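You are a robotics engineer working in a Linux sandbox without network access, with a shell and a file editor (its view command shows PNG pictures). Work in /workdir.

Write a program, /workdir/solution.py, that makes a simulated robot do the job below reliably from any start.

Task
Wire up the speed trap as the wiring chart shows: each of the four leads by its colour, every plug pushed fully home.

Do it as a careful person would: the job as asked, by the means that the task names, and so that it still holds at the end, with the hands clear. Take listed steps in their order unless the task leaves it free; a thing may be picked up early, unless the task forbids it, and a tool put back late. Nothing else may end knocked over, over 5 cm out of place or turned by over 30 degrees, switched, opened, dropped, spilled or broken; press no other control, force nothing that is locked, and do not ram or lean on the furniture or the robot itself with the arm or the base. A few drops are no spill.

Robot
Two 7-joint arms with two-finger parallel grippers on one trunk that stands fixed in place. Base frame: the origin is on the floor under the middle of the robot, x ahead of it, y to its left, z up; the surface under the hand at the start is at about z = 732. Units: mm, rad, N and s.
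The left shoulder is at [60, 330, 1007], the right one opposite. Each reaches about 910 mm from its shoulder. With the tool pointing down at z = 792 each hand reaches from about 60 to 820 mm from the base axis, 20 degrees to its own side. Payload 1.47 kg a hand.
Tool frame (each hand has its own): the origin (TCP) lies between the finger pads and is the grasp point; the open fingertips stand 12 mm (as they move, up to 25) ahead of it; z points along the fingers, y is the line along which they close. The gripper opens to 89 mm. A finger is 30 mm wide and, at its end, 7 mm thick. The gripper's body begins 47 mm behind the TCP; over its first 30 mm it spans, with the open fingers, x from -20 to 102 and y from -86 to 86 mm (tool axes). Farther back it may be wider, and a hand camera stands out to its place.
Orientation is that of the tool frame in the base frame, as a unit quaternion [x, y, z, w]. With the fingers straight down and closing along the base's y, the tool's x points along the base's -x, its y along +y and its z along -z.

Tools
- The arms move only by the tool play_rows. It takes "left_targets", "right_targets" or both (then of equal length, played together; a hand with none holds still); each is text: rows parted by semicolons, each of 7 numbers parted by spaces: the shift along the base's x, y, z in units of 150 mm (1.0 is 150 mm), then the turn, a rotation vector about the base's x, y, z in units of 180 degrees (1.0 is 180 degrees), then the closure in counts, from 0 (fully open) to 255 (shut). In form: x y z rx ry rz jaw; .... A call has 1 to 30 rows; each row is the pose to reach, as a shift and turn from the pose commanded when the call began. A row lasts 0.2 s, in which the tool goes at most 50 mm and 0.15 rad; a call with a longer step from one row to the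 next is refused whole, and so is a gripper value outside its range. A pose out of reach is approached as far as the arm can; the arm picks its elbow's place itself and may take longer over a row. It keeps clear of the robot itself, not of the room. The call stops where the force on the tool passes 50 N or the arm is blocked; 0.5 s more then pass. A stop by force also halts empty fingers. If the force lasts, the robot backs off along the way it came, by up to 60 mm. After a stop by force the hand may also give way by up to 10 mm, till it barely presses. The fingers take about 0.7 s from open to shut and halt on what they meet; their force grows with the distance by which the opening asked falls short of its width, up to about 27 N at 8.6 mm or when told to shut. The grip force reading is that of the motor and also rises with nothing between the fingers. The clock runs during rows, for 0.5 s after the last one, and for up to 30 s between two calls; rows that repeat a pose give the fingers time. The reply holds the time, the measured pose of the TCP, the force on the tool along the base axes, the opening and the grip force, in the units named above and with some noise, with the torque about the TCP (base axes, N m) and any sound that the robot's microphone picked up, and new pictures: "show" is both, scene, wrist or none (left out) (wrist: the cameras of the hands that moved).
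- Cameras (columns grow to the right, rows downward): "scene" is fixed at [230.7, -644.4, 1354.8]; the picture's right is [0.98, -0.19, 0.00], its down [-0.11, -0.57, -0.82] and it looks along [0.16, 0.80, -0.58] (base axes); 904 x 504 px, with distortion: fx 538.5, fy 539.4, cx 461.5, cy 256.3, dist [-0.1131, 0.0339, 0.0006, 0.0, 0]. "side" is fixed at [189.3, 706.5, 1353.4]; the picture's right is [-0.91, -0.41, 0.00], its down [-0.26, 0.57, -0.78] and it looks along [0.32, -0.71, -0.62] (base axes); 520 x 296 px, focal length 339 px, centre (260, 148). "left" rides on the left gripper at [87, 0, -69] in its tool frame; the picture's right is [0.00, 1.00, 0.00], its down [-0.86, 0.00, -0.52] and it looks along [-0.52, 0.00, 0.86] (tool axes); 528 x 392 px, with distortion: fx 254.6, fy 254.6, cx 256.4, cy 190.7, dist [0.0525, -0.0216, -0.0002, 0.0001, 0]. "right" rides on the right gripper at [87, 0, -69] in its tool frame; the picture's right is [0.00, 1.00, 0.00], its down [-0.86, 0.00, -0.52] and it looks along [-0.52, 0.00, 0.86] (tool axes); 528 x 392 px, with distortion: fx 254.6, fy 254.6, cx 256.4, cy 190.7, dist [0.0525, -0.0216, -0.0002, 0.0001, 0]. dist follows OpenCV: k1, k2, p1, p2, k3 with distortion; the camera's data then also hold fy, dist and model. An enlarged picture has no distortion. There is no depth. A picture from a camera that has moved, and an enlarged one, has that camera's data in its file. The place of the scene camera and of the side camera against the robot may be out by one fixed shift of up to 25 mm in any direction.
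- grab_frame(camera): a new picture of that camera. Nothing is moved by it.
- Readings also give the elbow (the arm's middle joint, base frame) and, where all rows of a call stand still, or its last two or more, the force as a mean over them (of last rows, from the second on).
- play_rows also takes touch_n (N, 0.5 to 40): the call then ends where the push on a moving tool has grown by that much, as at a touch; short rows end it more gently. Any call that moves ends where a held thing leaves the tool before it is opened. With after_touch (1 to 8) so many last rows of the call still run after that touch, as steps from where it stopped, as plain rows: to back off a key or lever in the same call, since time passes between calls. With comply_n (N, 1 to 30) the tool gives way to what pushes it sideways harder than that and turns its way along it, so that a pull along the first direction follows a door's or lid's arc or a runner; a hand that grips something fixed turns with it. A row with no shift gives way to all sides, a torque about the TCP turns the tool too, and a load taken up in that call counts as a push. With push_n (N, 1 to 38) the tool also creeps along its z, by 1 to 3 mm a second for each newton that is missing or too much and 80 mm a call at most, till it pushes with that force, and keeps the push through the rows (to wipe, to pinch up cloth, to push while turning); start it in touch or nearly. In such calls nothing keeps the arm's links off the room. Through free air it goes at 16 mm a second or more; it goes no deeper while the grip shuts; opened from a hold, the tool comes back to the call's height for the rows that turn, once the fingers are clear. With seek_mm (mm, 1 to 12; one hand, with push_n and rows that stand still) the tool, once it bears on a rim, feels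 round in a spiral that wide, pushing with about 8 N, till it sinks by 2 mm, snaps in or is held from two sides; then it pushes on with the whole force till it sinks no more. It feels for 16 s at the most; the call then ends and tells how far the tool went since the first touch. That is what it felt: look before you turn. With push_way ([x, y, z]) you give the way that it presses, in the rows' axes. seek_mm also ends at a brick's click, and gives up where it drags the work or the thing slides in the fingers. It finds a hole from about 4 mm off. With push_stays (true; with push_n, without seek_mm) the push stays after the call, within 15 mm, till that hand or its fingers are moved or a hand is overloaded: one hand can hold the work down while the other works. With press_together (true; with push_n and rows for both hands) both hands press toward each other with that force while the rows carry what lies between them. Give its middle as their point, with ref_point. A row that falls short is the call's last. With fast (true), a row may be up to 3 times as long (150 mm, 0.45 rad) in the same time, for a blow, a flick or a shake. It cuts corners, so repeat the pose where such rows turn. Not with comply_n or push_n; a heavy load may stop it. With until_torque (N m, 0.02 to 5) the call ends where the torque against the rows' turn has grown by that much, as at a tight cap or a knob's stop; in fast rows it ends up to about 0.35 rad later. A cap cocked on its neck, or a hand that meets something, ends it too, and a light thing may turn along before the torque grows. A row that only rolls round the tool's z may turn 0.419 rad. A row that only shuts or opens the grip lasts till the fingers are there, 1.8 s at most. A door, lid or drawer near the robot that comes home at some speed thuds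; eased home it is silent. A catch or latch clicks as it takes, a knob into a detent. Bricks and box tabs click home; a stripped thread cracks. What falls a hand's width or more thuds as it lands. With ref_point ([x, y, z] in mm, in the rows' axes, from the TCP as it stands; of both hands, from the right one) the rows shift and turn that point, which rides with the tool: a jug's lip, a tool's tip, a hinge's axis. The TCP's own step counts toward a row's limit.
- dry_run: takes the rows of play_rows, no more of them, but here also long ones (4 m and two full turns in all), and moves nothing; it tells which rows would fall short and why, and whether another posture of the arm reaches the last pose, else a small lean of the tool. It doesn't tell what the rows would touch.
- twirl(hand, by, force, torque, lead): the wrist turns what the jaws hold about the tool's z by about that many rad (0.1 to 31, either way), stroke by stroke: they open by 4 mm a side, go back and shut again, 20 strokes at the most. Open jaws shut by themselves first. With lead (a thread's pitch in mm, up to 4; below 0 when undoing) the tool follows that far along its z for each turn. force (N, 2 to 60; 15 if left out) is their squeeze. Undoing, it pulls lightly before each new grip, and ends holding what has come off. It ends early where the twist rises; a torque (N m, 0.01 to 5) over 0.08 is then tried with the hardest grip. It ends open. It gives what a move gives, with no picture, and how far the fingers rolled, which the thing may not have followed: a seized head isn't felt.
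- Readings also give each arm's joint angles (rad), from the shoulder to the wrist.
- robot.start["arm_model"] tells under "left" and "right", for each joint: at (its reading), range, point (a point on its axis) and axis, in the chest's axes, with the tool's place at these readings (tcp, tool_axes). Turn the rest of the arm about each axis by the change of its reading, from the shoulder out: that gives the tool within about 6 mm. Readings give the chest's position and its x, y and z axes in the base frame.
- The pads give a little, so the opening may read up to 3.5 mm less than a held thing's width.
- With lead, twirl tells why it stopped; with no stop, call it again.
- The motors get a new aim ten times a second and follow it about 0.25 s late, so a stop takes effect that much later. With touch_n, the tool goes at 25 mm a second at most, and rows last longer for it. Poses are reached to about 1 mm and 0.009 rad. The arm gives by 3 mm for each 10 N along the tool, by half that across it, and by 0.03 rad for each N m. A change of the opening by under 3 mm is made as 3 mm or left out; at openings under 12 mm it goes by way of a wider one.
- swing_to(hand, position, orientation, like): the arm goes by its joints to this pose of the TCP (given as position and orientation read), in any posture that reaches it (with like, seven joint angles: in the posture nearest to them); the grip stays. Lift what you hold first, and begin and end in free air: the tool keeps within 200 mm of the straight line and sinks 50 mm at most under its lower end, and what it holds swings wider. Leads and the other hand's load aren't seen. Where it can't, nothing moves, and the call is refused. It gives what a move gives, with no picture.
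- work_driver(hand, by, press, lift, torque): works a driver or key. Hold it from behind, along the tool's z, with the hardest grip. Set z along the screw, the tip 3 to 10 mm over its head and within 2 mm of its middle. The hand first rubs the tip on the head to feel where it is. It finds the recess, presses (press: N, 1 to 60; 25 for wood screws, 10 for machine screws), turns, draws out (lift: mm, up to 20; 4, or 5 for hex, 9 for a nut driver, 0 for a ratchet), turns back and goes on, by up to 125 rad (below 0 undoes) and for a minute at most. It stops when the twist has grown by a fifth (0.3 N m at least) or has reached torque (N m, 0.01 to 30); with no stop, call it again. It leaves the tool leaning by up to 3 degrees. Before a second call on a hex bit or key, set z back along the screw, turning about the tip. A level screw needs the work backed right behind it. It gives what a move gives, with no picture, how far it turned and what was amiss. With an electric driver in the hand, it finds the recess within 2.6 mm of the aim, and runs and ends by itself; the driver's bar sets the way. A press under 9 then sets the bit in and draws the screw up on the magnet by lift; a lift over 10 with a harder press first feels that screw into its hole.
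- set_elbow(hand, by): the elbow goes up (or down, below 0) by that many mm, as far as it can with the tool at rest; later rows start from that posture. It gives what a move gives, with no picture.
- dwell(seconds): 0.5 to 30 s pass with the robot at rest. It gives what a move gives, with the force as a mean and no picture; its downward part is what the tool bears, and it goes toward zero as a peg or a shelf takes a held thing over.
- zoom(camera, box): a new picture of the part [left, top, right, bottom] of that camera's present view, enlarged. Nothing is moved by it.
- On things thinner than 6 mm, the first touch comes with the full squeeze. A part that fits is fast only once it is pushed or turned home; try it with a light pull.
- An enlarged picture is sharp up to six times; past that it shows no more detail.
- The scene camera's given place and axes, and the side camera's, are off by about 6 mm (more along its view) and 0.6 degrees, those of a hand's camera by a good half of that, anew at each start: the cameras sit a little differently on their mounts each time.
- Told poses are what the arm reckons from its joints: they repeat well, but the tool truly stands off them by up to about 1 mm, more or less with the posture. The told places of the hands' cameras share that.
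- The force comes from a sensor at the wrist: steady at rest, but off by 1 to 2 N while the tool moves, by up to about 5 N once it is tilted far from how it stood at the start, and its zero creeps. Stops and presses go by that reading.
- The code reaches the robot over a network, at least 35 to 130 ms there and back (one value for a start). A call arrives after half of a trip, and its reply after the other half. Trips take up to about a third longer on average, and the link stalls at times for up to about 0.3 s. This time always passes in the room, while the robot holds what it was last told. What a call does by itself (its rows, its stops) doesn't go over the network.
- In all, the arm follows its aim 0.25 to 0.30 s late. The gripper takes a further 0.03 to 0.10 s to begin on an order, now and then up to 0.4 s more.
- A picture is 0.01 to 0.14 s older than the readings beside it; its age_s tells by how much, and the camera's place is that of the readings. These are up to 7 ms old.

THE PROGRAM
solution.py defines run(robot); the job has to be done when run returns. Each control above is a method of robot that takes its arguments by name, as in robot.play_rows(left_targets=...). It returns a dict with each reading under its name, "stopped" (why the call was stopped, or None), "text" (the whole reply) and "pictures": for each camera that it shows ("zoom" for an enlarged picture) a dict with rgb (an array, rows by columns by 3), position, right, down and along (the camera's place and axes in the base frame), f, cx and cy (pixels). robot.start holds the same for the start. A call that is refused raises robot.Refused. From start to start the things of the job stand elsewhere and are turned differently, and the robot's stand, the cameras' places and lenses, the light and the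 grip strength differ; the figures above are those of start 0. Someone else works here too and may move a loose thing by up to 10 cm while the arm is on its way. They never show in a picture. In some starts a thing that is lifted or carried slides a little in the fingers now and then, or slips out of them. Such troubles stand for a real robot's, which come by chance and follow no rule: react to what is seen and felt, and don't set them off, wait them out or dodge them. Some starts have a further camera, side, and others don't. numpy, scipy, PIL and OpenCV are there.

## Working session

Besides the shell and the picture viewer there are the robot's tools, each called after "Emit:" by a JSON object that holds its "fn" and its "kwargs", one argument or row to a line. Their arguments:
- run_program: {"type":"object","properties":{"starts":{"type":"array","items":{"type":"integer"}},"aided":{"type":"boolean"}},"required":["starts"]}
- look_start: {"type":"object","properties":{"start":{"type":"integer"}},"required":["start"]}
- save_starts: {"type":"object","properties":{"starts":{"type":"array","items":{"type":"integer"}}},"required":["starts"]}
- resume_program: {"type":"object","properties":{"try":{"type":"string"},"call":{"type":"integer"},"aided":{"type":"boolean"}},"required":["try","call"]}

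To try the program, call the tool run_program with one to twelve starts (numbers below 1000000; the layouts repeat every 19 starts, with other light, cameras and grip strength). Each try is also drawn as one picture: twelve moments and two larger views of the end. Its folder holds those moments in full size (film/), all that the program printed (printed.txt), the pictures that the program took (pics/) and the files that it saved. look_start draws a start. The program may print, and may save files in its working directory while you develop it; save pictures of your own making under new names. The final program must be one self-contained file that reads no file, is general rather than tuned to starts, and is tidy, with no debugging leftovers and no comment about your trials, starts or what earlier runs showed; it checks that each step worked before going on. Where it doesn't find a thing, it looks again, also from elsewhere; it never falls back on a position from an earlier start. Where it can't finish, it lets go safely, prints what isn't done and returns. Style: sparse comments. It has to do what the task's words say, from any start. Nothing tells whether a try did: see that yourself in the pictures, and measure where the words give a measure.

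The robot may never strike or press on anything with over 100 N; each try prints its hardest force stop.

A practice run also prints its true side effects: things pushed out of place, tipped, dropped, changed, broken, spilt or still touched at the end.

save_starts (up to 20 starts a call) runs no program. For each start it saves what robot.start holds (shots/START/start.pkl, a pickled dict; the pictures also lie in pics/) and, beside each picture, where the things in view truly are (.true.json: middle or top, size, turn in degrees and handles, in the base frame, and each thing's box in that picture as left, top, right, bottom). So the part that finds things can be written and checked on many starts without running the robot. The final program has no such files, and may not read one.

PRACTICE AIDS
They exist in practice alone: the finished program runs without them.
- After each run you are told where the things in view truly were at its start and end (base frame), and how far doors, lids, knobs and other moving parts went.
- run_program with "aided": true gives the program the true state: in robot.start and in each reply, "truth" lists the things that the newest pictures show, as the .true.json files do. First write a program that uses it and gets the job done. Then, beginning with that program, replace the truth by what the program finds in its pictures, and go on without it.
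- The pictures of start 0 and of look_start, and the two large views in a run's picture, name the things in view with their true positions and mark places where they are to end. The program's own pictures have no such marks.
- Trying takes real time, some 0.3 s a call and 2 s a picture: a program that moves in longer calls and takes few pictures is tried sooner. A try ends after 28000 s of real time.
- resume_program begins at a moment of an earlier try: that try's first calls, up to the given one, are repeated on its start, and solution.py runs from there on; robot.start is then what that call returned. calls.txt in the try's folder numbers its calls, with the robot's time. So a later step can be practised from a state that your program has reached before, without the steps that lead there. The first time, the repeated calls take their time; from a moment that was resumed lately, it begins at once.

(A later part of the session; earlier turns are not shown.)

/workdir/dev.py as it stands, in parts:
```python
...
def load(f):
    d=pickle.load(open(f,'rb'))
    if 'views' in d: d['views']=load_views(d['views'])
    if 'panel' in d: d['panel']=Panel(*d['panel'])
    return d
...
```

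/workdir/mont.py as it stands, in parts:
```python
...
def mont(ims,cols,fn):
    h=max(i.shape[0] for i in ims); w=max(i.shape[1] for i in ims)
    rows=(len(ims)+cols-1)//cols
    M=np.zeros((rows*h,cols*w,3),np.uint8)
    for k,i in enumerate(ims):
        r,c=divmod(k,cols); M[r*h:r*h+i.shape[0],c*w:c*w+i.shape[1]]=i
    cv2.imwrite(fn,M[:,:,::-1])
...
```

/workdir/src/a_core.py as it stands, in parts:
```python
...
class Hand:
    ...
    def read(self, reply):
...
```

```bash
cd /workdir && cat src/b_panel.py src/dbg.py e5.py
```

```text
# The three units, along their row from the timer's middle socket, left to right.
SOCKETS = {"battery OUT": 158, "timer POWER": 84, "timer SYNC": 42, "timer START": 0, "timer STOP": -42,
           "timer COIL": -84, "trap COIL": -165, "trap GATE A": -240, "trap GATE B": -320}
ROW = np.array(list(SOCKETS.values()), float)
SOCKET_HEIGHT = 36.0
RING = 8.6


class Panel:
    """Frame of the units' front: x into them, y along the row, z up from the table."""

    def __init__(self, origin, yaw):
        self.origin, self.yaw, self.axes = np.array(origin, float), yaw, rz(yaw)

    def base(self, local):
        return self.origin + np.asarray(local, float) @ self.axes.T

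    def local(self, points):
        return (np.asarray(points, float) - self.origin) @ self.axes

    def sockets(self):
        return self.base([[0, y, SOCKET_HEIGHT] for y in ROW])


def rough_panel(views):
    """The purple timer's lower front edge, or None."""
    points = []
    for view in views:
        h, s, v = cv2.split(cv2.cvtColor(cv2.GaussianBlur(view.rgb, (3, 3), 0), cv2.COLOR_RGB2HSV))
        mask = ((h > 128) & (h < 160) & (s > 70) & (v > 25)).astype(np.uint8)
        mask = cv2.morphologyEx(mask, cv2.MORPH_OPEN, np.ones((3, 3), np.uint8))
        _, labels, stats, _ = cv2.connectedComponentsWithStats(mask)
        rows, columns = np.nonzero((stats[labels, 4] > 400) & (labels > 0))
        if len(rows):
            points.append(view.on_level(np.c_[columns, rows], SURFACE))
    if not points:
        return None
    points = np.vstack(points)
    best = None
    for yaw in np.radians(np.arange(-25, 26)):
        depth, along, _ = (points @ rz(yaw)).T
        front = np.percentile(depth, 0.2)
        edge = along[depth < front + 6]
        if best is None or len(edge) > best[0]:
            best = len(edge), yaw, front, np.percentile(edge, [1, 99])
    _, yaw, front, ends = best
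    if not 150 < ends[1] - ends[0] < 260:
        return None
    return Panel(rz(yaw) @ [front, ends.mean(), SURFACE], yaw)


def fit_ring(view, centre, panel):
    """The middle of a socket's white ring near centre, or None."""
    grey = view.rgb.min(-1).astype(np.float32)
    angles = np.linspace(0, 2 * np.pi, 48, endpoint=False)
    radii = np.arange(5.8, 11.5, 0.1)
    basis = np.c_[np.ones(48), np.cos(angles), np.sin(angles)]
    spokes = basis[:, 1:] @ panel.axes[:, 1:].T
    k = np.arange(48)
    for _ in range(3):
        profile = view.sample(grey, centre + spokes[:, None] * radii[None, :, None])
        profile = ndi.gaussian_filter1d(profile, 3, axis=1)
        i = profile[:, 8:-8].argmax(1) + 8
        inner, peak, outer = profile[k, i - 1], profile[k, i], profile[k, i + 1]
        radius = radii[i] + 0.1 * np.clip(0.5 * (inner - outer) / np.minimum(inner - 2 * peak + outer, -1e-6), -1, 1)
        contrast = peak - np.maximum(profile[:, :10].min(1), profile[:, -10:].min(1))
        seen = contrast > max(5, 0.4 * np.median(contrast))
        if seen.sum() < 30:
            return None
        weight = seen * 1.0
        for _ in range(5):
            circle = np.linalg.lstsq(basis * weight[:, None], radius * weight, rcond=None)[0]
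            error = radius - basis @ circle
            weight = seen / np.hypot(1, error / 0.2)
        centre = centre + panel.axes[:, 1:] @ circle[1:]
    if (seen & (abs(error) < 0.45)).sum() < 38 or abs(circle[0] - RING) > 1:
        return None
    return centre


def find_rings(view, panel):
    """{socket number: pixel} for the socket rings in a view."""
    cell = 0.5
    ys, zs = np.arange(ROW[-1] - 60, ROW[0] + 60, cell), np.arange(0, 72, cell)
    y, z = np.meshgrid(ys, zs)
    face = view.sample(view.rgb, panel.base(np.stack([0 * y, y, z], -1))).min(-1)
    r = np.hypot(*np.mgrid[-24:25, -24:25]) * cell
    parts = [np.exp(-0.5 * ((r - RING) / 0.7) ** 2), (r > 4.8) & (r < 6.6), (r > 10.4) & (r < 11.9)]
    pattern = sum(w * p / p.sum() for w, p in zip((1, -0.7, -0.3), parts)).astype(np.float32)
    score = np.pad(cv2.matchTemplate(np.log(face.astype(np.float32) + 15), pattern, cv2.TM_CCOEFF_NORMED), 24)
    rings = {}
    for i, j in np.argwhere((score == ndi.maximum_filter(score, 30)) & (score > 0.35)):
        number = int(np.argmin(abs(ROW - ys[j])))
        centre = fit_ring(view, panel.base([0, ys[j], zs[i]]), panel)
        if centre is not None and abs(ROW[number] - ys[j]) < 19:
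            rings[number] = view.project(centre)
    return rings


def adjust(views, panel):
    """Fits the camera's mounting error and the sockets' places to all views of their rings."""
    seen = [(view, number, view.rays(uv) @ view.axes)
            for view in views for number, uv in find_rings(view, panel).items()]
    if len(seen) < 14 or len({id(s[0]) for s in seen}) < 4 or len({s[1] for s in seen}) < 6:
        return None
    at = np.array([s[0].told_at for s in seen])
    axes = np.array([s[0].told_axes for s in seen])
    numbers = np.array([s[1] for s in seen])
    rays = np.array([s[2] for s in seen])

    def unpack(x):
        fitted = Panel(panel.origin + x[6:9], panel.yaw + x[9] / 100)
        return np.r_[x[:3], x[3:6] / 100], fitted, fitted.sockets() + x[10:].reshape(-1, 3)

    def misses(x):
        fix, _, sockets = unpack(x)
        c = (np.einsum("nji,nj->ni", axes, sockets[numbers] - at) - fix[:3]) @ turn(fix[3:])
        return c - rays * (c * rays).sum(1, keepdims=True)

    def residuals(x):
        m = misses(x).ravel() / 0.25
        return np.r_[m / (1 + (m / 3) ** 2) ** 0.25, x[:3] / 3, x[3:6] / 0.5, x[6:10] / 50, x[10:] / 0.4]

    x = least_squares(residuals, np.zeros(10 + 3 * len(ROW))).x
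    dbg("adjust", len(seen), np.bincount(numbers), np.round(x[:10], 2), np.median(np.linalg.norm(misses(x), axis=1)), np.round(x[10:].reshape(-1, 3).T, 1).tolist())  #DBG
    if np.median(np.linalg.norm(misses(x), axis=1)) > 0.6:
        return None
    return unpack(x)


def calibrate(hand, panel):
    """Looks at the sockets from several sides; sets the hand's camera fix, panel and sockets."""
    s = hand.side
    middle = 40 if s > 0 else -170
    looks = [(0, 230, 0, 0.6), (70 * s, 190, 0, 0.8), (-70 * s, 200, 0.55 * s, 0.55), (-140 * s, 210, 0, 0.6),
             (0, 230, 0, 0.15), (40 * s, 200, -0.4 * s, 0.55)]
    spare = [(-60, 190, 0, 0.9), (60, 190, 0.3 * s, 0.9), (0, 260, -0.2 * s, 0.9), (-100 * s, 190, 0.3 * s, 0.7)]
    views = []
    for batch in (looks, spare):
        for along, distance, yaw, tilt in batch:
            hand.go(*aim(panel.base([0, middle + along, SOCKET_HEIGHT]), distance,
                         rz(panel.yaw + yaw) @ ry(-tilt) @ DOWN), hold=2, opening=89)
            views.append(hand.look())
        result = adjust(views, panel)
        if result:
            result = adjust([View(v.picture, result[0]) for v in views], result[1]) or result
            hand.fix, hand.panel, hand.sockets = result
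            return True
    return False


import pickle, time  #DBG
def dbg(*a):  #DBG
    print(*a, file=open("log.txt", "a"))  #DBG
def dbg_move(h, goal, o):  #DBG
    dbg("   ", h.name[0], np.round(goal[0], 1), "off", np.round(h.at - goal[0], 1), round(angle_between(goal[1], h.axes), 3), "w", h.opening, h.squeeze, "F", h.force, "j7", h.joints[6], (o["stopped"] or "")[:110], "t", o["clock"], [l for l in o["text"].split("\n") if not l.startswith(("left", "right", "chest", "clock", "stop"))] or "")  #DBG
_N = [0]  #DBG
def dbg_save(tag, **data):  #DBG
    _N[0] += 1  #DBG
    pickle.dump(data, open(f"d{_N[0]:03d}_{tag}.pkl", "wb"))  #DBG
    dbg(f"saved d{_N[0]:03d}_{tag}")  #DBG
def dbg_views(views):  #DBG
    return [(v.picture, v.at, v.axes) for v in views]  #DBG


def survey_views(hands,panel):
    views=[]
    for back,aside in ((290,0),(130,70),(60,-50)):
        goals={}
        for h in hands:
            target=panel.base([-140,-135+h.side*185,0])
            eye=panel.base([-back,-135+h.side*(185+aside),345])
            d=panel.local(target)-panel.local(eye)
            axes=panel.axes@rx(np.arctan2(d[1],np.hypot(d[0],d[2])))@ry(-(np.arctan2(d[0],-d[2])-np.radians(31.1-15.5)))@DOWN
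            goals[h]=aim(target,np.linalg.norm(d),axes,row=120)
        move(goals,hold=2,opening=89)
        views+=[h.zoom([100,0,416,235]) for h in hands]
    return views
def run(robot):
    hands=[Hand(robot,'left'),Hand(robot,'right')]
    panel=rough_panel([View(h.lens) for h in hands])
    for h,o in (hands,hands[::-1]):
        o.go([340,o.side*360,1000],DOWN)
        dbg(calibrate(h,panel),h.bias,h.panel.origin,h.panel.yaw)
    hands[1].go([340,-360,1000],DOWN)
    panel=Panel((hands[0].panel.origin+hands[1].panel.origin)/2,(hands[0].panel.yaw+hands[1].panel.yaw)/2)
    views=survey_views(hands,panel)
    dbg_save('survey',views=dbg_views(views),panel=(panel.origin,panel.yaw))
```

```bash
cd /workdir && cat src/c_leads.py dev.py t3.py mont.py
```

```text
COLOURS = ("black", "red", "blue", "yellow")
PIN = {"black": 10.0, "red": 10.0, "blue": 14.0, "yellow": 14.0}
BODY, RADIUS, TAIL = 26.0, 6.0, 38.0  # lengths count back from the plug's shoulder
CABLE_RADIUS = 2.0

# The units as boxes in the panel's frame: x from, x to, y from, y to, top.
UNITS = np.array([[0, 100, 124, 192, 71], [0, 122, -107, 107, 96], [0, 72, -356, -125, 67],
                  [8, 64, -352, -130, 118]], float)
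FIELD = (-300, 0, -560, 250)
CELL = 2.0
LEVELS = np.arange(2.0, 72.0, 3.0)


def ramp(x, low, high):
    return np.clip((x - low) / (high - low), 0, 1)


def colour_scores(view, panel, distance):
    """For each pixel, how much it looks like a lead of each colour; and which pixels show a unit."""
    rgb = cv2.GaussianBlur(view.rgb.astype(np.float32), (0, 0), 0.6)
    units = np.zeros(rgb.shape[:2], np.uint8)
    for x0, x1, y0, y1, top in UNITS:
        corners = panel.base([[x, y, z] for x in (x0, x1) for y in (y0, y1) for z in (0, top)])
        c = (corners - view.at) @ view.axes
        uv = c[:, :2] / np.maximum(c[:, 2:], 10) * view.f + view.centre
        cv2.fillConvexPoly(units, cv2.convexHull(np.round(uv).astype(np.int32)), 1)
    size = int(24 * view.f[0] / distance) | 1
    shrink = max(1, size // 25)
    disc = cv2.getStructuringElement(cv2.MORPH_ELLIPSE, ((size // shrink) | 1,) * 2)

    def excess(x):
        small = cv2.resize(cv2.GaussianBlur(x, (0, 0), 0.7 * shrink), None, fx=1 / shrink, fy=1 / shrink)
        return x - cv2.resize(cv2.morphologyEx(small, cv2.MORPH_OPEN, disc), x.shape[::-1])

    r, g, b = np.log(rgb + 10).transpose(2, 0, 1)
    grey = np.log(rgb.max(-1) + 10)
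    red = ramp(r - g, 0.3, 0.7) * ramp(r - 2 * g + b, 0.05, 0.35) * ramp(r - b, 0.2, 0.5)
    yellow = ramp(2 * g - b - r, 0.2, 0.65) * ramp(r - b, 0.2, 0.5)
    blue = ramp(excess(b - r), 0.12, 0.5) * ramp(b - r, 0.25, 0.6) * ramp(g - r, 0.05, 0.25)
    chroma = np.maximum(np.maximum(r, g), b) - np.minimum(np.minimum(r, g), b)
    dark = -np.where(units > 0, np.percentile(grey, 30), grey).astype(np.float32)
    black = ramp(excess(dark), 0.15, 0.5) * (1 - ramp(chroma, 0.25, 0.45)) * (1 - units)
    return np.dstack([black, red, blue, yellow]).astype(np.float32), units > 0


class Plug:
    """A plug by its shoulder (where the pin begins) and the way that the pin points."""

    def __init__(self, colour, shoulder, way, score=0.0):
        self.colour, self.shoulder, self.way, self.score = colour, np.array(shoulder, float), unit(way), score

    def point(self, s):
        return self.shoulder + np.multiply.outer(s, self.way)

    def outline(self, eye):
        """Points on the silhouette as seen from eye, and their outward normals."""
        sight = unit(self.point(-13.0) - eye)
        across = unit(np.cross(self.way, sight))
        away = np.cross(across, self.way)
        body, taper = np.linspace(-BODY + 2, -2, 9), np.linspace(-TAIL + 1.5, -BODY - 3.5, 4)
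        radii = np.r_[np.full(9, RADIUS), np.interp(taper, [-TAIL, -BODY], [2.9, 4.4])]
        middle = self.point(np.r_[body, taper])
        points = [middle + side * radii[:, None] * across for side in (1, -1)]
        normals = [np.tile(side * across, (13, 1)) for side in (1, -1)]
        forward = unit(self.way - sight * (self.way @ sight))
        lean = np.sign(self.way @ sight) * np.sign(away @ sight)
        for s, end, offsets in ((-0.2, 1, (-4.6, -3.8, 3.8, 4.6)), (-BODY + 0.2, -1, (-5.1, 5.1))):
            y = np.array(offsets)[:, None]
            rim = y * across - end * lean * np.sqrt(5.8 ** 2 - y ** 2) * away
            tangent = np.cross(self.way, rim)
            normal = unit(np.cross(tangent, sight))
            points.append(self.point(s) + rim)
            normals.append(normal * np.sign(normal @ forward * end)[:, None])
        return np.vstack(points), np.vstack(normals)


class Seen:
    """Several views with their colour scores."""

    def __init__(self, views, panel):
        self.views, self.panel = views, panel
        self.scores, self.hidden = zip(*(
            colour_scores(v, panel, (v.at[2] - panel.origin[2]) / max(0.5, -v.rays(np.array(PICTURE) / 2)[2]))
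            for v in views))

    def layer(self, k, colour):
        layer = self.scores[k][..., COLOURS.index(colour)]
        return np.where(self.hidden[k], np.nan, layer) if colour == "black" else np.ascontiguousarray(layer)

    def volume(self):
        """Colour scores of the cells over the table (level, x, y, colour), as all views that see them agree."""
        shape = int((FIELD[1] - FIELD[0]) / CELL), int((FIELD[3] - FIELD[2]) / CELL)
        total = np.zeros((len(LEVELS), *shape, 4), np.float32)
        count = np.zeros_like(total)
        for view, score, hidden in zip(self.views, self.scores, self.hidden):
            valid = np.ones_like(score)
            valid[hidden, 0] = 0
            covered = np.maximum(score, 0.3 * score[..., 1:].max(-1, keepdims=True))
            evidence = np.log(covered + 0.03) * valid
            lens = np.array([[view.f[0], 0, view.centre[0]], [0, view.f[1], view.centre[1]], [0, 0, 1]])
            for i, z in enumerate(LEVELS):
                corner = self.panel.base([FIELD[0], FIELD[2], z]) - view.at
                plane = lens @ view.axes.T @ np.c_[self.panel.axes[:, [1, 0]] * CELL, corner]
                for into, image in ((total, evidence), (count, valid)):
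                    into[i] += cv2.warpPerspective(image, plane, shape[::-1],
                                                   flags=cv2.INTER_LINEAR | cv2.WARP_INVERSE_MAP)
        return np.exp(total / np.maximum(count, 0.1)) * ramp(count, 1.0, 2.0)

    def likeness(self, colour, shoulders, ways):
        """How well plugs at these poses match the pictures: about 1 for a clear match."""
        stations = np.array([(s, y) for s in (-3, -8, -13, -18, -23) for y in (-4.2, 0, 4.2)]
                            + [(-29, -2), (-29, 2), (-33, 0), (-36, 0), (-41, 0)]
                            + [(s, y) for s in (-3, -10, -17, -24) for y in (-8.2, 8.2)]
                            + [(s, y) for s in (-32, -36) for y in (-6.2, 6.2)]
                            + [(s, y) for s in (5, 8) for y in (-4.5, 0, 4.5)])
        weights = np.r_[[0.65 / 15] * 15, [0.35 / 5] * 5, [-0.45 / 8] * 8, [-0.2 / 4] * 4, [-0.35 / 6] * 6]
        values = []
        for k, view in enumerate(self.views):
            across = unit(np.cross(ways, shoulders - view.at))
            points = (shoulders[:, None] + stations[None, :, :1] * ways[:, None]
                      + stations[None, :, 1:] * across[:, None])
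            values.append(view.sample(self.layer(k, colour), points, np.nan))
        values = np.array(values)
        known = np.isfinite(values)
        mean = np.where(known, values, 0).sum(0) / np.maximum(known.sum(0), 1)
        return mean @ weights

    def refine(self, plug, reach=3.0, level=None):
        """Fits a plug to its edges in the views; level, if given, is the height at which it probably lies."""
        steps = np.linspace(-1, 1, 41)
        for span in (reach, reach, reach * 0.6, reach * 0.4):
            rows, targets, weights = [], [], []
            side = unit(np.cross(UP, plug.way))
            lift = np.cross(plug.way, side)
            middle = plug.point(-13.0)
            for k, view in enumerate(self.views):
                points, normals = plug.outline(view.at)
                profile = view.sample(self.layer(k, plug.colour),
                                      points[:, None] + span * steps[None, :, None] * normals[:, None], np.nan)
                known = np.isfinite(profile).all(1)
                fall = -ndi.gaussian_filter1d(np.nan_to_num(profile), 10 * 0.6 / span, axis=1, order=1) * 20 / span
                best = (fall * (1 - 0.3 * steps ** 2)).argmax(1)
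                strength = fall[np.arange(len(best)), best] * known * (best > 0) * (best < 40)
                arm = (points - middle) @ plug.way
                rows.append(np.c_[normals, arm * (normals @ side), arm * (normals @ lift)])
                targets.append(span * steps[best])
                weights.append(ramp(strength, 0.08, 0.3))
            rows, targets, weights = np.vstack(rows), np.concatenate(targets), np.concatenate(weights)
            rows = np.c_[rows, np.ones(len(rows))]
            prior = np.diag([0.05, 0.05, 0.3, 1.0, 4.0, 2.0])
            wish = np.array([0, 0, 0 if level is None else 0.3 * (level - middle[2]), 0, -4.0 * plug.way[2], 0])
            w = weights
            for _ in range(4):
                x = np.linalg.lstsq(np.vstack([rows * w[:, None], prior]), np.r_[targets * w, wish], rcond=None)[0]
                w = weights / np.hypot(1, (targets - rows @ x) / 0.4)
            way = unit(plug.way + x[3] * side + x[4] * lift)
            plug = Plug(plug.colour, middle + x[:3] + 13 * way, way)
        plug.score = float(self.likeness(plug.colour, plug.shoulder[None], plug.way[None])[0])
        return plug

    def search(self, colour, around, spread, yaws, heights=(0.0,)):
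        """The best matching level plug with its middle near a point."""
        grid = np.arange(-spread, spread + 0.1, 2.0)
        x, y, z, yaw = (a.ravel() for a in np.meshgrid(grid, grid, heights, yaws))
        ways = np.c_[np.cos(yaw), np.sin(yaw), 0 * yaw]
        shoulders = around + np.c_[x, y, z] + 13 * ways
        scores = np.concatenate([self.likeness(colour, shoulders[i:i + 20000], ways[i:i + 20000])
                                 for i in range(0, len(ways), 20000)])
        best = scores.argmax()
        return Plug(colour, shoulders[best], ways[best], float(scores[best]))


def cell_points(panel, level, i, j):
    return panel.base(np.stack([FIELD[0] + i * CELL, FIELD[2] + j * CELL, LEVELS[level]], -1))


def find_plugs(seen, volume, colour):
    """Plug-shaped things of a colour, best first."""
    thick = ndi.gaussian_filter(volume, (1.0, 2.0, 2.0), mode="nearest")
    flat = thick.max(0)
    peaks = np.argwhere((flat == ndi.maximum_filter(flat, 7)) & (flat > 0.25))
    plugs = []
    for i, j in sorted(peaks, key=lambda p: -flat[tuple(p)])[:14]:
        around = cell_points(seen.panel, thick[:, i, j].argmax(), i, j)
        around[2] = max(around[2], seen.panel.origin[2] + RADIUS)
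        plug = seen.search(colour, around, 6, np.radians(np.arange(0, 360, 10)))
        if plug.score > 0.3:
            plugs.append(seen.refine(plug))
    kept = []
    for plug in sorted(plugs, key=lambda p: -p.score):
        if plug.score > 0.4 and all(np.linalg.norm(plug.point(-13.0) - p.point(-13.0)) > 11.5 for p in kept):
            kept.append(plug)
    return kept


class Tracer:
    """Cheapest ways along the cells of one colour."""

    def __init__(self, volume, panel):
        self.volume, self.panel = volume, panel
        self.flat = ndi.gaussian_filter(volume.max(0), 0.6)
        cost = 1 + 14 * (1 - ramp(self.flat, 0.05, 0.8)) ** 2
        index = np.arange(cost.size).reshape(cost.shape)
        pairs = [(index[:-1], index[1:], 1), (index[:, :-1], index[:, 1:], 1),
                 (index[:-1, :-1], index[1:, 1:], 1.414), (index[:-1, 1:], index[1:, :-1], 1.414)]
        a, b = (np.concatenate([p[k].ravel() for p in pairs]) for k in (0, 1))
        length = np.concatenate([np.full(p[0].size, p[2] * CELL) for p in pairs])
        self.graph = coo_matrix((length * (cost.flat[a] + cost.flat[b]) / 2, (a, b)), (cost.size,) * 2).tocsr()

    def node(self, point):
        x, y, _ = self.panel.local(point)
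        cell = np.round([(x - FIELD[0]) / CELL, (y - FIELD[2]) / CELL]).astype(int)
        return np.ravel_multi_index(cell, self.flat.shape, mode="clip")

    def trace(self, start, end=None):
        """Points every 4 mm along the cable from start, and how clearly each is seen. With no end, as far as it goes."""
        cost, before = dijkstra(self.graph, False, self.node(start), return_predecessors=True)
        if end is None:
            gain = np.zeros(cost.size)
            for n in np.argsort(cost)[1:np.count_nonzero(cost < 1200)]:
                gain[n] = gain[before[n]] + self.flat.flat[n] - 0.4
            nodes = [int(gain.argmax())]
        else:
            nodes = [self.node(end)]
        while before[nodes[-1]] >= 0:
            nodes.append(before[nodes[-1]])
        i, j = np.unravel_index(nodes[::-1], self.flat.shape)
        column = self.volume[:, i, j].T - 0.002 * LEVELS
        jump = 0.06 * np.subtract.outer(*[np.arange(len(LEVELS))] * 2) ** 2
        value, back = -0.01 * (LEVELS - self.panel.local(start)[2]) ** 2, []
        for here in column:
            options = value[None] - 4 * jump
            back.append(options.argmax(1))
            value = options.max(1) + here
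        levels = [int(value.argmax())]
        for b in back[:0:-1]:
            levels.append(b[levels[-1]])
        points = cell_points(self.panel, np.array(levels[::-1]), i, j)
        points = ndi.gaussian_filter1d(points, 1.5, axis=0, mode="nearest")
        run = np.r_[0, np.cumsum(np.linalg.norm(np.diff(points, axis=0), axis=1))]
        at = np.linspace(0, run[-1], max(2, int(round(run[-1] / 4)) + 1))
        return np.stack([np.interp(at, run, p) for p in points.T], -1), np.interp(at, run, self.flat[i, j])
import glob,pickle,sys,time
for f in sorted(glob.glob('/workdir/src/[a-z]_*.py')): exec(compile(open(f).read(),f,'exec'))
from mont import mont
def dbg(*a): pass
def dbg_save(*a,**k): pass
def load_views(L):
    out=[]
    for p,at,axes in L:
        v=View(p); v.at=at; v.axes=axes; out.append(v)
    return out
def load(f):
    d=pickle.load(open(f,'rb'))
    if 'views' in d: d['views']=load_views(d['views'])
    if 'panel' in d: d['panel']=Panel(*d['panel'])
    return d
BGR={'black':(255,255,255),'red':(255,0,255),'blue':(0,255,255),'yellow':(0,255,0)}
def draw_plug(im,view,p,col=None):
    pts,n=p.outline(view.at)
    for u in view.project(pts): cv2.circle(im,(int(round(u[0]*8)),int(round(u[1]*8))),6,col or BGR[p.colour],-1,shift=3)
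    cv2.circle(im,tuple(int(round(x)) for x in view.project(p.point(PIN[p.colour]))),2,(255,128,0),-1)
def scoreim(sc):
    return (np.clip(sc@np.array([[.8,.8,.8],[1,0,0],[0,.4,1],[1,1,0]]),0,1)*255).astype(np.uint8)
exec(open('dev.py').read())
ims=[]
for s in (1,2,16,17):
    d=load(f'runs/007_start{s}/d001_survey.pkl'); t=time.time()
    seen=Seen(d['views'],d['panel']); V=seen.volume(); print(time.time()-t)
    top=cv2.resize(scoreim(V.max(0)),None,fx=2,fy=2)
    for k,c in enumerate(COLOURS):
        P=find_plugs(seen,V[...,k],c)
        print(s,c,[(np.round(p.point(-14.),1).tolist(),round(np.degrees(heading(p.way))),round(p.way[2],2),round(p.score,2)) for p in P])
        tr=Tracer(V[...,k],d['panel']); pts,q=tr.trace(P[0].point(-TAIL),P[1].point(-TAIL))
        print('   len',len(pts)*4,'q',q.mean().round(2),'z',np.round(pts[::6,2]-d['panel'].origin[2]).astype(int))
        for x,y,z in d['panel'].local(pts): cv2.circle(top,(int(y-FIELD[2]),int(x-FIELD[0])),1,(0,255,0),-1)
    print(time.time()-t)
    ims.append(top)
mont(ims,2,'v/a.png')
import pickle,cv2,numpy as np,sys
def mont(ims,cols,fn):
    h=max(i.shape[0] for i in ims); w=max(i.shape[1] for i in ims)
    rows=(len(ims)+cols-1)//cols
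    M=np.zeros((rows*h,cols*w,3),np.uint8)
    for k,i in enumerate(ims):
        r,c=divmod(k,cols); M[r*h:r*h+i.shape[0],c*w:c*w+i.shape[1]]=i
    cv2.imwrite(fn,M[:,:,::-1])
if __name__=='__main__':
    D=[pickle.load(open(f'shots/{s}/start.pkl','rb')) for s in range(19)]
    for s,d in enumerate(D):
        print(s,list(d['pictures']),[p['rgb'].shape[:2] for p in d['pictures'].values()],d['left_position'],d['right_position'],d['pictures']['scene']['position'],d['pictures']['left']['f'])
    for g in range(0,19,4):
        ims=[]
        for s in range(g,min(19,g+4)):
            im=D[s]['pictures']['scene']['rgb'].copy(); cv2.putText(im,str(s),(10,30),0,1,(255,0,0),2); ims.append(im)
        mont(ims,2,f'v/scene{g}.png')
```

View /workdir/start0/pics/000_scene.png

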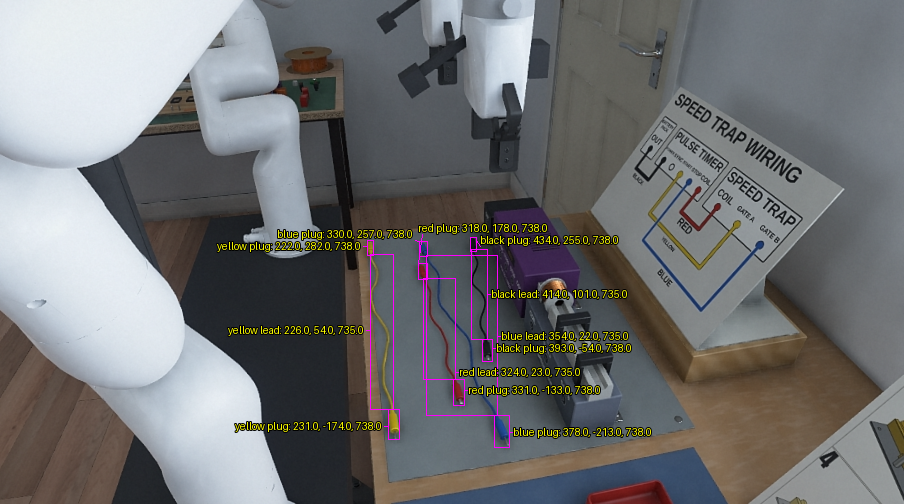

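```bash
cd /workdir && ls shots/0 shots/0/pics && python3 - <<'E'
import json,glob
d=json.load(open(glob.glob('shots/0/pics/*scene.true.json')[0]))
print(json.dumps(d)[:3000])
E
ls runs; ls v
```

```text
shots/0:
pics
start.pkl

shots/0/pics:
000_left.json
000_left.png
000_left.true.json
000_right.json
000_right.png
000_right.true.json
000_scene.json
000_scene.png
000_scene.true.json
000_side.json
000_side.png
000_side.true.json
{"time_s": 0.0, "things": [{"name": "yellow lead", "centre": [226.0, 54.0, 735.0], "corners": [[222.0, 258.0, 738.0], [230.0, -150.0, 738.0], [230.0, -150.0, 738.0], [222.0, 258.0, 738.0]], "top_z": 738.0, "box": [370, 254, 393, 409]}, {"name": "yellow plug", "centre": [222.0, 282.0, 738.0], "size": [12.0, 12.0, 52.0], "yaw": 8.0, "tilt": 90, "foot_top_z": [732.0, 744.0], "box": [367, 240, 373, 255]}, {"name": "yellow plug", "centre": [231.0, -174.0, 738.0], "size": [12.0, 12.0, 52.0], "yaw": 20.0, "tilt": 90, "foot_top_z": [732.0, 744.0], "box": [388, 409, 399, 439]}, {"name": "blue lead", "centre": [354.0, 22.0, 735.0], "corners": [[333.0, 233.0, 738.0], [376.0, -189.0, 738.0], [376.0, -189.0, 738.0], [333.0, 233.0, 738.0]], "top_z": 738.0, "box": [426, 255, 497, 415]}, {"name": "blue plug", "centre": [330.0, 257.0, 738.0], "size": [12.0, 12.0, 52.0], "yaw": 11.0, "tilt": 90, "foot_top_z": [732.0, 745.0], "box": [419, 241, 427, 256]}, {"name": "blue plug", "centre": [378.0, -213.0, 738.0], "size": [12.0, 12.0, 52.0], "yaw": 12.0, "tilt": 90, "foot_top_z": [732.0, 744.0], "box": [494, 415, 509, 447]}, {"name": "red lead", "centre": [324.0, 23.0, 735.0], "corners": [[319.0, 157.0, 738.0], [330.0, -111.0, 738.0], [330.0, -111.0, 738.0], [319.0, 157.0, 738.0]], "top_z": 738.0, "box": [423, 278, 455, 379]}, {"name": "red plug", "centre": [318.0, 178.0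, 738.0], "size": [12.0, 12.0, 48.0], "yaw": 177.0, "tilt": 90, "foot_top_z": [732.0, 745.0], "box": [418, 263, 427, 279]}, {"name": "red plug", "centre": [331.0, -133.0, 738.0], "size": [12.0, 12.0, 48.0], "yaw": 107.0, "tilt": 90, "foot_top_z": [732.0, 744.0], "box": [453, 379, 464, 405]}, {"name": "black lead", "centre": [414.0, 101.0, 735.0], "corners": [[396.0, -32.0, 738.0], [396.0, -32.0, 738.0], [431.0, 234.0, 738.0], [431.0, 234.0, 738.0]], "top_z": 738.0, "box": [471, 249, 487, 339]}, {"name": "black plug", "centre": [434.0, 255.0, 738.0], "size": [12.0, 12.0, 48.0], "yaw": 145.0, "tilt": 90, "foot_top_z": [732.0, 744.0], "box": [470, 237, 476, 251]}, {"name": "black plug", "centre": [393.0, -54.0, 738.0], "size": [12.0, 12.0, 48.0], "yaw": 19.0, "tilt": 90, "foot_top_z": [732.0, 744.0], "box": [482, 339, 492, 361]}]}
002_start0
003_start3
004_start0
004_start11
004_start3
005_start0
006_start0
007_start1
007_start16
007_start17
007_start2
a.png
b.png
scene0.png
scene12.png
scene16.png
scene4.png
scene8.png
```

```bash
cd /workdir && cat > lay.py <<'E'
import json,glob,numpy as np
FACE=[470]*19
for k in (2,7,8,11): FACE[k]=520
FACE[16]=570
SY=[122,72,-28,22,122,72,72,-28,122,72,72,122,22,72,122,72,-28,72,172]
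def truth(s):
    T={}
    for f in sorted(glob.glob(f'/workdir/shots/{s}/pics/*.true.json')):
        for t in json.load(open(f))['things']:
            if t['name'].endswith('plug'): T[(t['name'].split()[0],tuple(t['centre']))]=t
    return T
if __name__=='__main__':
    for s in range(19):
        T=truth(s); out=f'{s:2d} f{FACE[s]} y{SY[s]:4d} '
        for c in ('black','red','blue','yellow'):
            P=sorted([k[1] for k in T if k[0]==c],key=lambda p:-p[1])
            out+=c[:3]+' '+' '.join(f'({p[0]-FACE[s]:4.0f},{p[1]-SY[s]:4.0f}'+(f',{p[2]-732:.0f})' if p[2]>739 else ')') for p in P)+' | '
        print(out)
E
python3 lay.py
```

```text
 0 f470 y 122 bla ( -36, 133) ( -77,-176) | red (-152,  56) (-139,-255) | blu (-140, 135) ( -92,-335) | yel (-248, 160) (-239,-296) | 
 1 f470 y  72 bla ( -76, 180) (-116,-128) | red (-133, -30) (-141,-342) | blu ( -62,  41) ( -52,-431) | yel (-141, 121) (-125,-329) | 
 2 f520 y -28 bla (-187, 164) ( -85,-130) | red (-177, -25) ( -75,-315) | blu (-139,  82) (-107,-390) | yel ( -60,  51) (-144,-398) | 
 3 f470 y  22 bla (-161, 133) (-107,-172) | red (-102,  11) ( -43,-295) | blu ( -57, 125) (-104,-345) | yel (-208,  96) (-213,-360) | 
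 4 f470 y 122 bla ( -83,  84) ( -47,-225) | red (-124, -20) (-143,-324) | blu (-189,  47) ( -98,-415) | yel (-226, 107) (-244,-348) | 
 5 f470 y  72 bla ( -43, 144) ( -86,-165) | red (-122,  40) ( -92,-270) | blu (-164,  75) ( -81,-390) | yel (-203,  54) (-196,-402) | 
 6 f470 y  72 bla (-116,  74) ( -64,-233) | red (-148, -41) (-163,-352) | blu (-187, 127) ( -87,-334) | yel (-240, 153) (-230,-303) | 
 7 f520 y -28 bla (-153, 183) ( -71,-118) | red (-137, -39) ( -65,-342) | blu (-155,  70) (-186,-401) | yel (-239, 186) (-240,-270) | 
 8 f520 y 122 bla ( -40, 133) ( -25,-178) | red (-197,  82) (-204,-225) | blu (-169, 165) ( -91,-301) | yel (-222, 118) (-249,-338) | 
 9 f470 y  72 bla ( -32, 105) ( -67,-204) | red ( -26, -35) (-150,-311) | blu (-154,  95) ( -55,-366) | yel ( -76,  27) (-139,-419) | 
10 f470 y  72 bla ( -84, 168) ( -63,-143) | red ( -40,  63) ( -57,-248) | blu (-178,  91) (-212,-380) | yel (-114,  83) (-136,-373) | 
11 f520 y 122 bla ( -74, 178) ( -28,-130) | red ( -60,  44) (-150,-253) | blu (-172, 176) (-202,-295) | yel (-130, 144) ( -86,-308) | 
12 f470 y  22 bla (-101,  97) ( -73,-213) | red ( -42, -89) ( -65,-399) | blu (-167,  44) (-166,-428) | yel (-207, 159) (-211,-297) | 
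13 f470 y  72 bla (-144, 177) (-108,-129) | red (-128, 100) ( -39,-196) | blu ( -75,  24) ( -68,-447) | yel (-240, 174) (-236,-282) | 
14 f470 y 122 bla ( -85,  96) ( -43,-212) | red (-135, -49) ( -28,-341) | blu (-169, 135) ( -98,-332) | yel (-247, 178) (-217,-277) | 
15 f470 y  72 bla ( -94, 174) ( -78,-137) | red ( -39, -48) ( -70,-358) | blu (-180,  23) (-101,-443) | yel (-238, 121) (-223,-335) | 
16 f570 y -28 bla ( -32, 130) ( -90,-176) | red ( -77, -43) ( -63,-354) | blu ( -31,  54) (-100,-412) | yel (-238,  74) (-218,-381) | 
17 f470 y  72 bla (-107, 130) ( -11,-166) | red ( -11, -82) (-131,-369) | blu ( -26, 108) ( -65,-362) | yel (-247, 155) (-243,-301) | 
18 f470 y 172 bla ( -73, 142) ( -32,-166) | red (-127,   9) ( -38,-290) | blu ( -28,  62) (-126,-397) | yel (-251, 136) (-232,-320) | 
```

View /workdir/v/a.png

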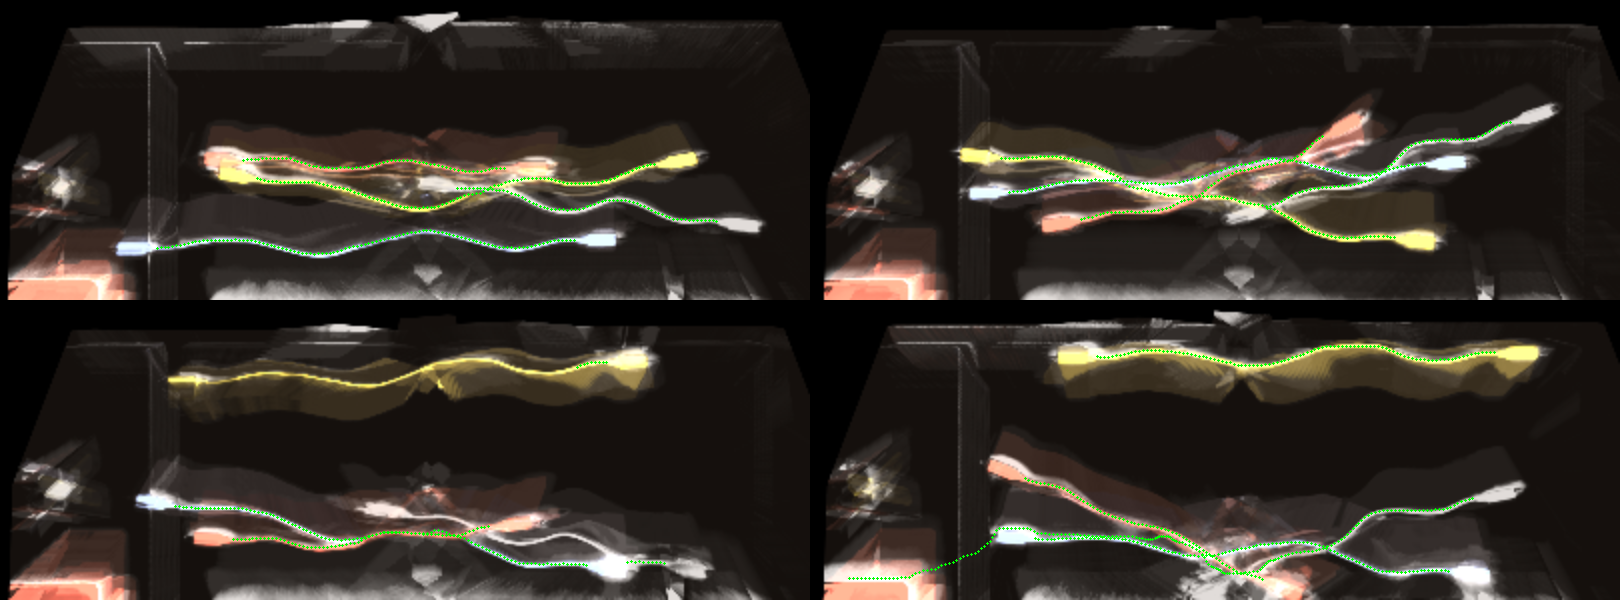

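```bash
cd /workdir && cat > t4.py <<'E'
exec(open('dev.py').read())
d=load('runs/007_start17/d001_survey.pkl')
mont([v.rgb for v in d['views']],2,'v/a.png')
print([v.rgb.shape for v in d['views']],[v.f for v in d['views']])
E
python3 t4.py
```

```text
[(393, 528, 3), (393, 528, 3), (393, 528, 3), (393, 528, 3), (393, 528, 3), (393, 528, 3)] [array([432.7, 432.7]), array([432.7, 432.7]), array([432.7, 432.7]), array([432.7, 432.7]), array([432.7, 432.7]), array([432.7, 432.7])]
```

View /workdir/v/a.png

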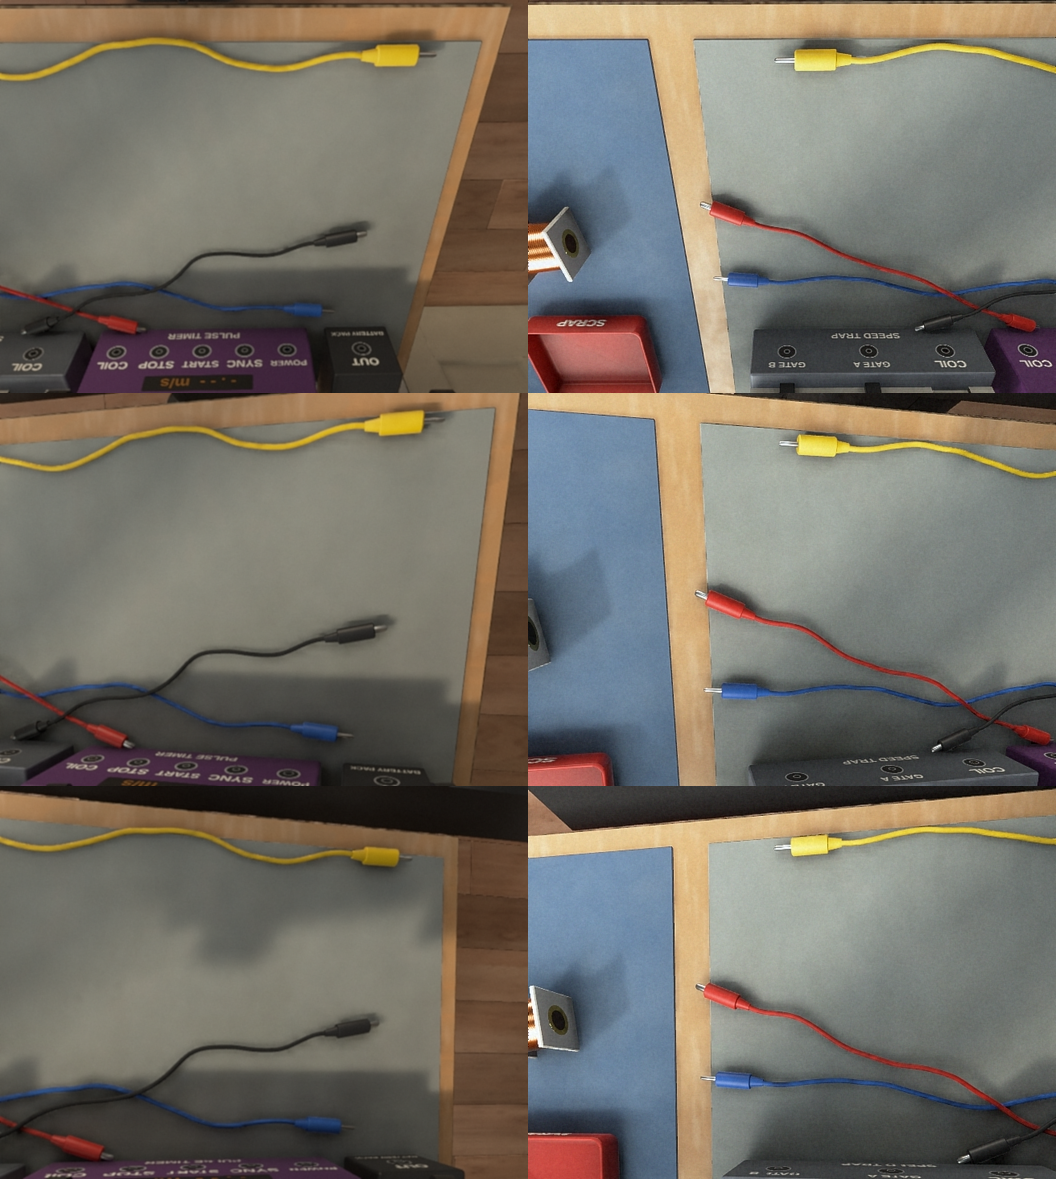

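```bash
cd /workdir && sed -i 's/-135+h.side\*185,0/-150+h.side*150,0/; s/-135+h.side\*(185+aside)/-150+h.side*(150+aside)/; s/((290,0),(130,70),(60,-50))/((290,10),(150,90),(60,-20))/; s/\[100,0,416,235\]/[76,0,436,235]/' e5.py && cat src/a_core.py src/b_panel.py src/dbg.py e5.py > solution.py && grep -n "150" e5.py
```

```text
5:    for back,aside in ((290,10),(150,90),(60,-20)):
8:            target=panel.base([-140,-150+h.side*150,0])
9:            eye=panel.base([-back,-150+h.side*(150+aside),345])
```

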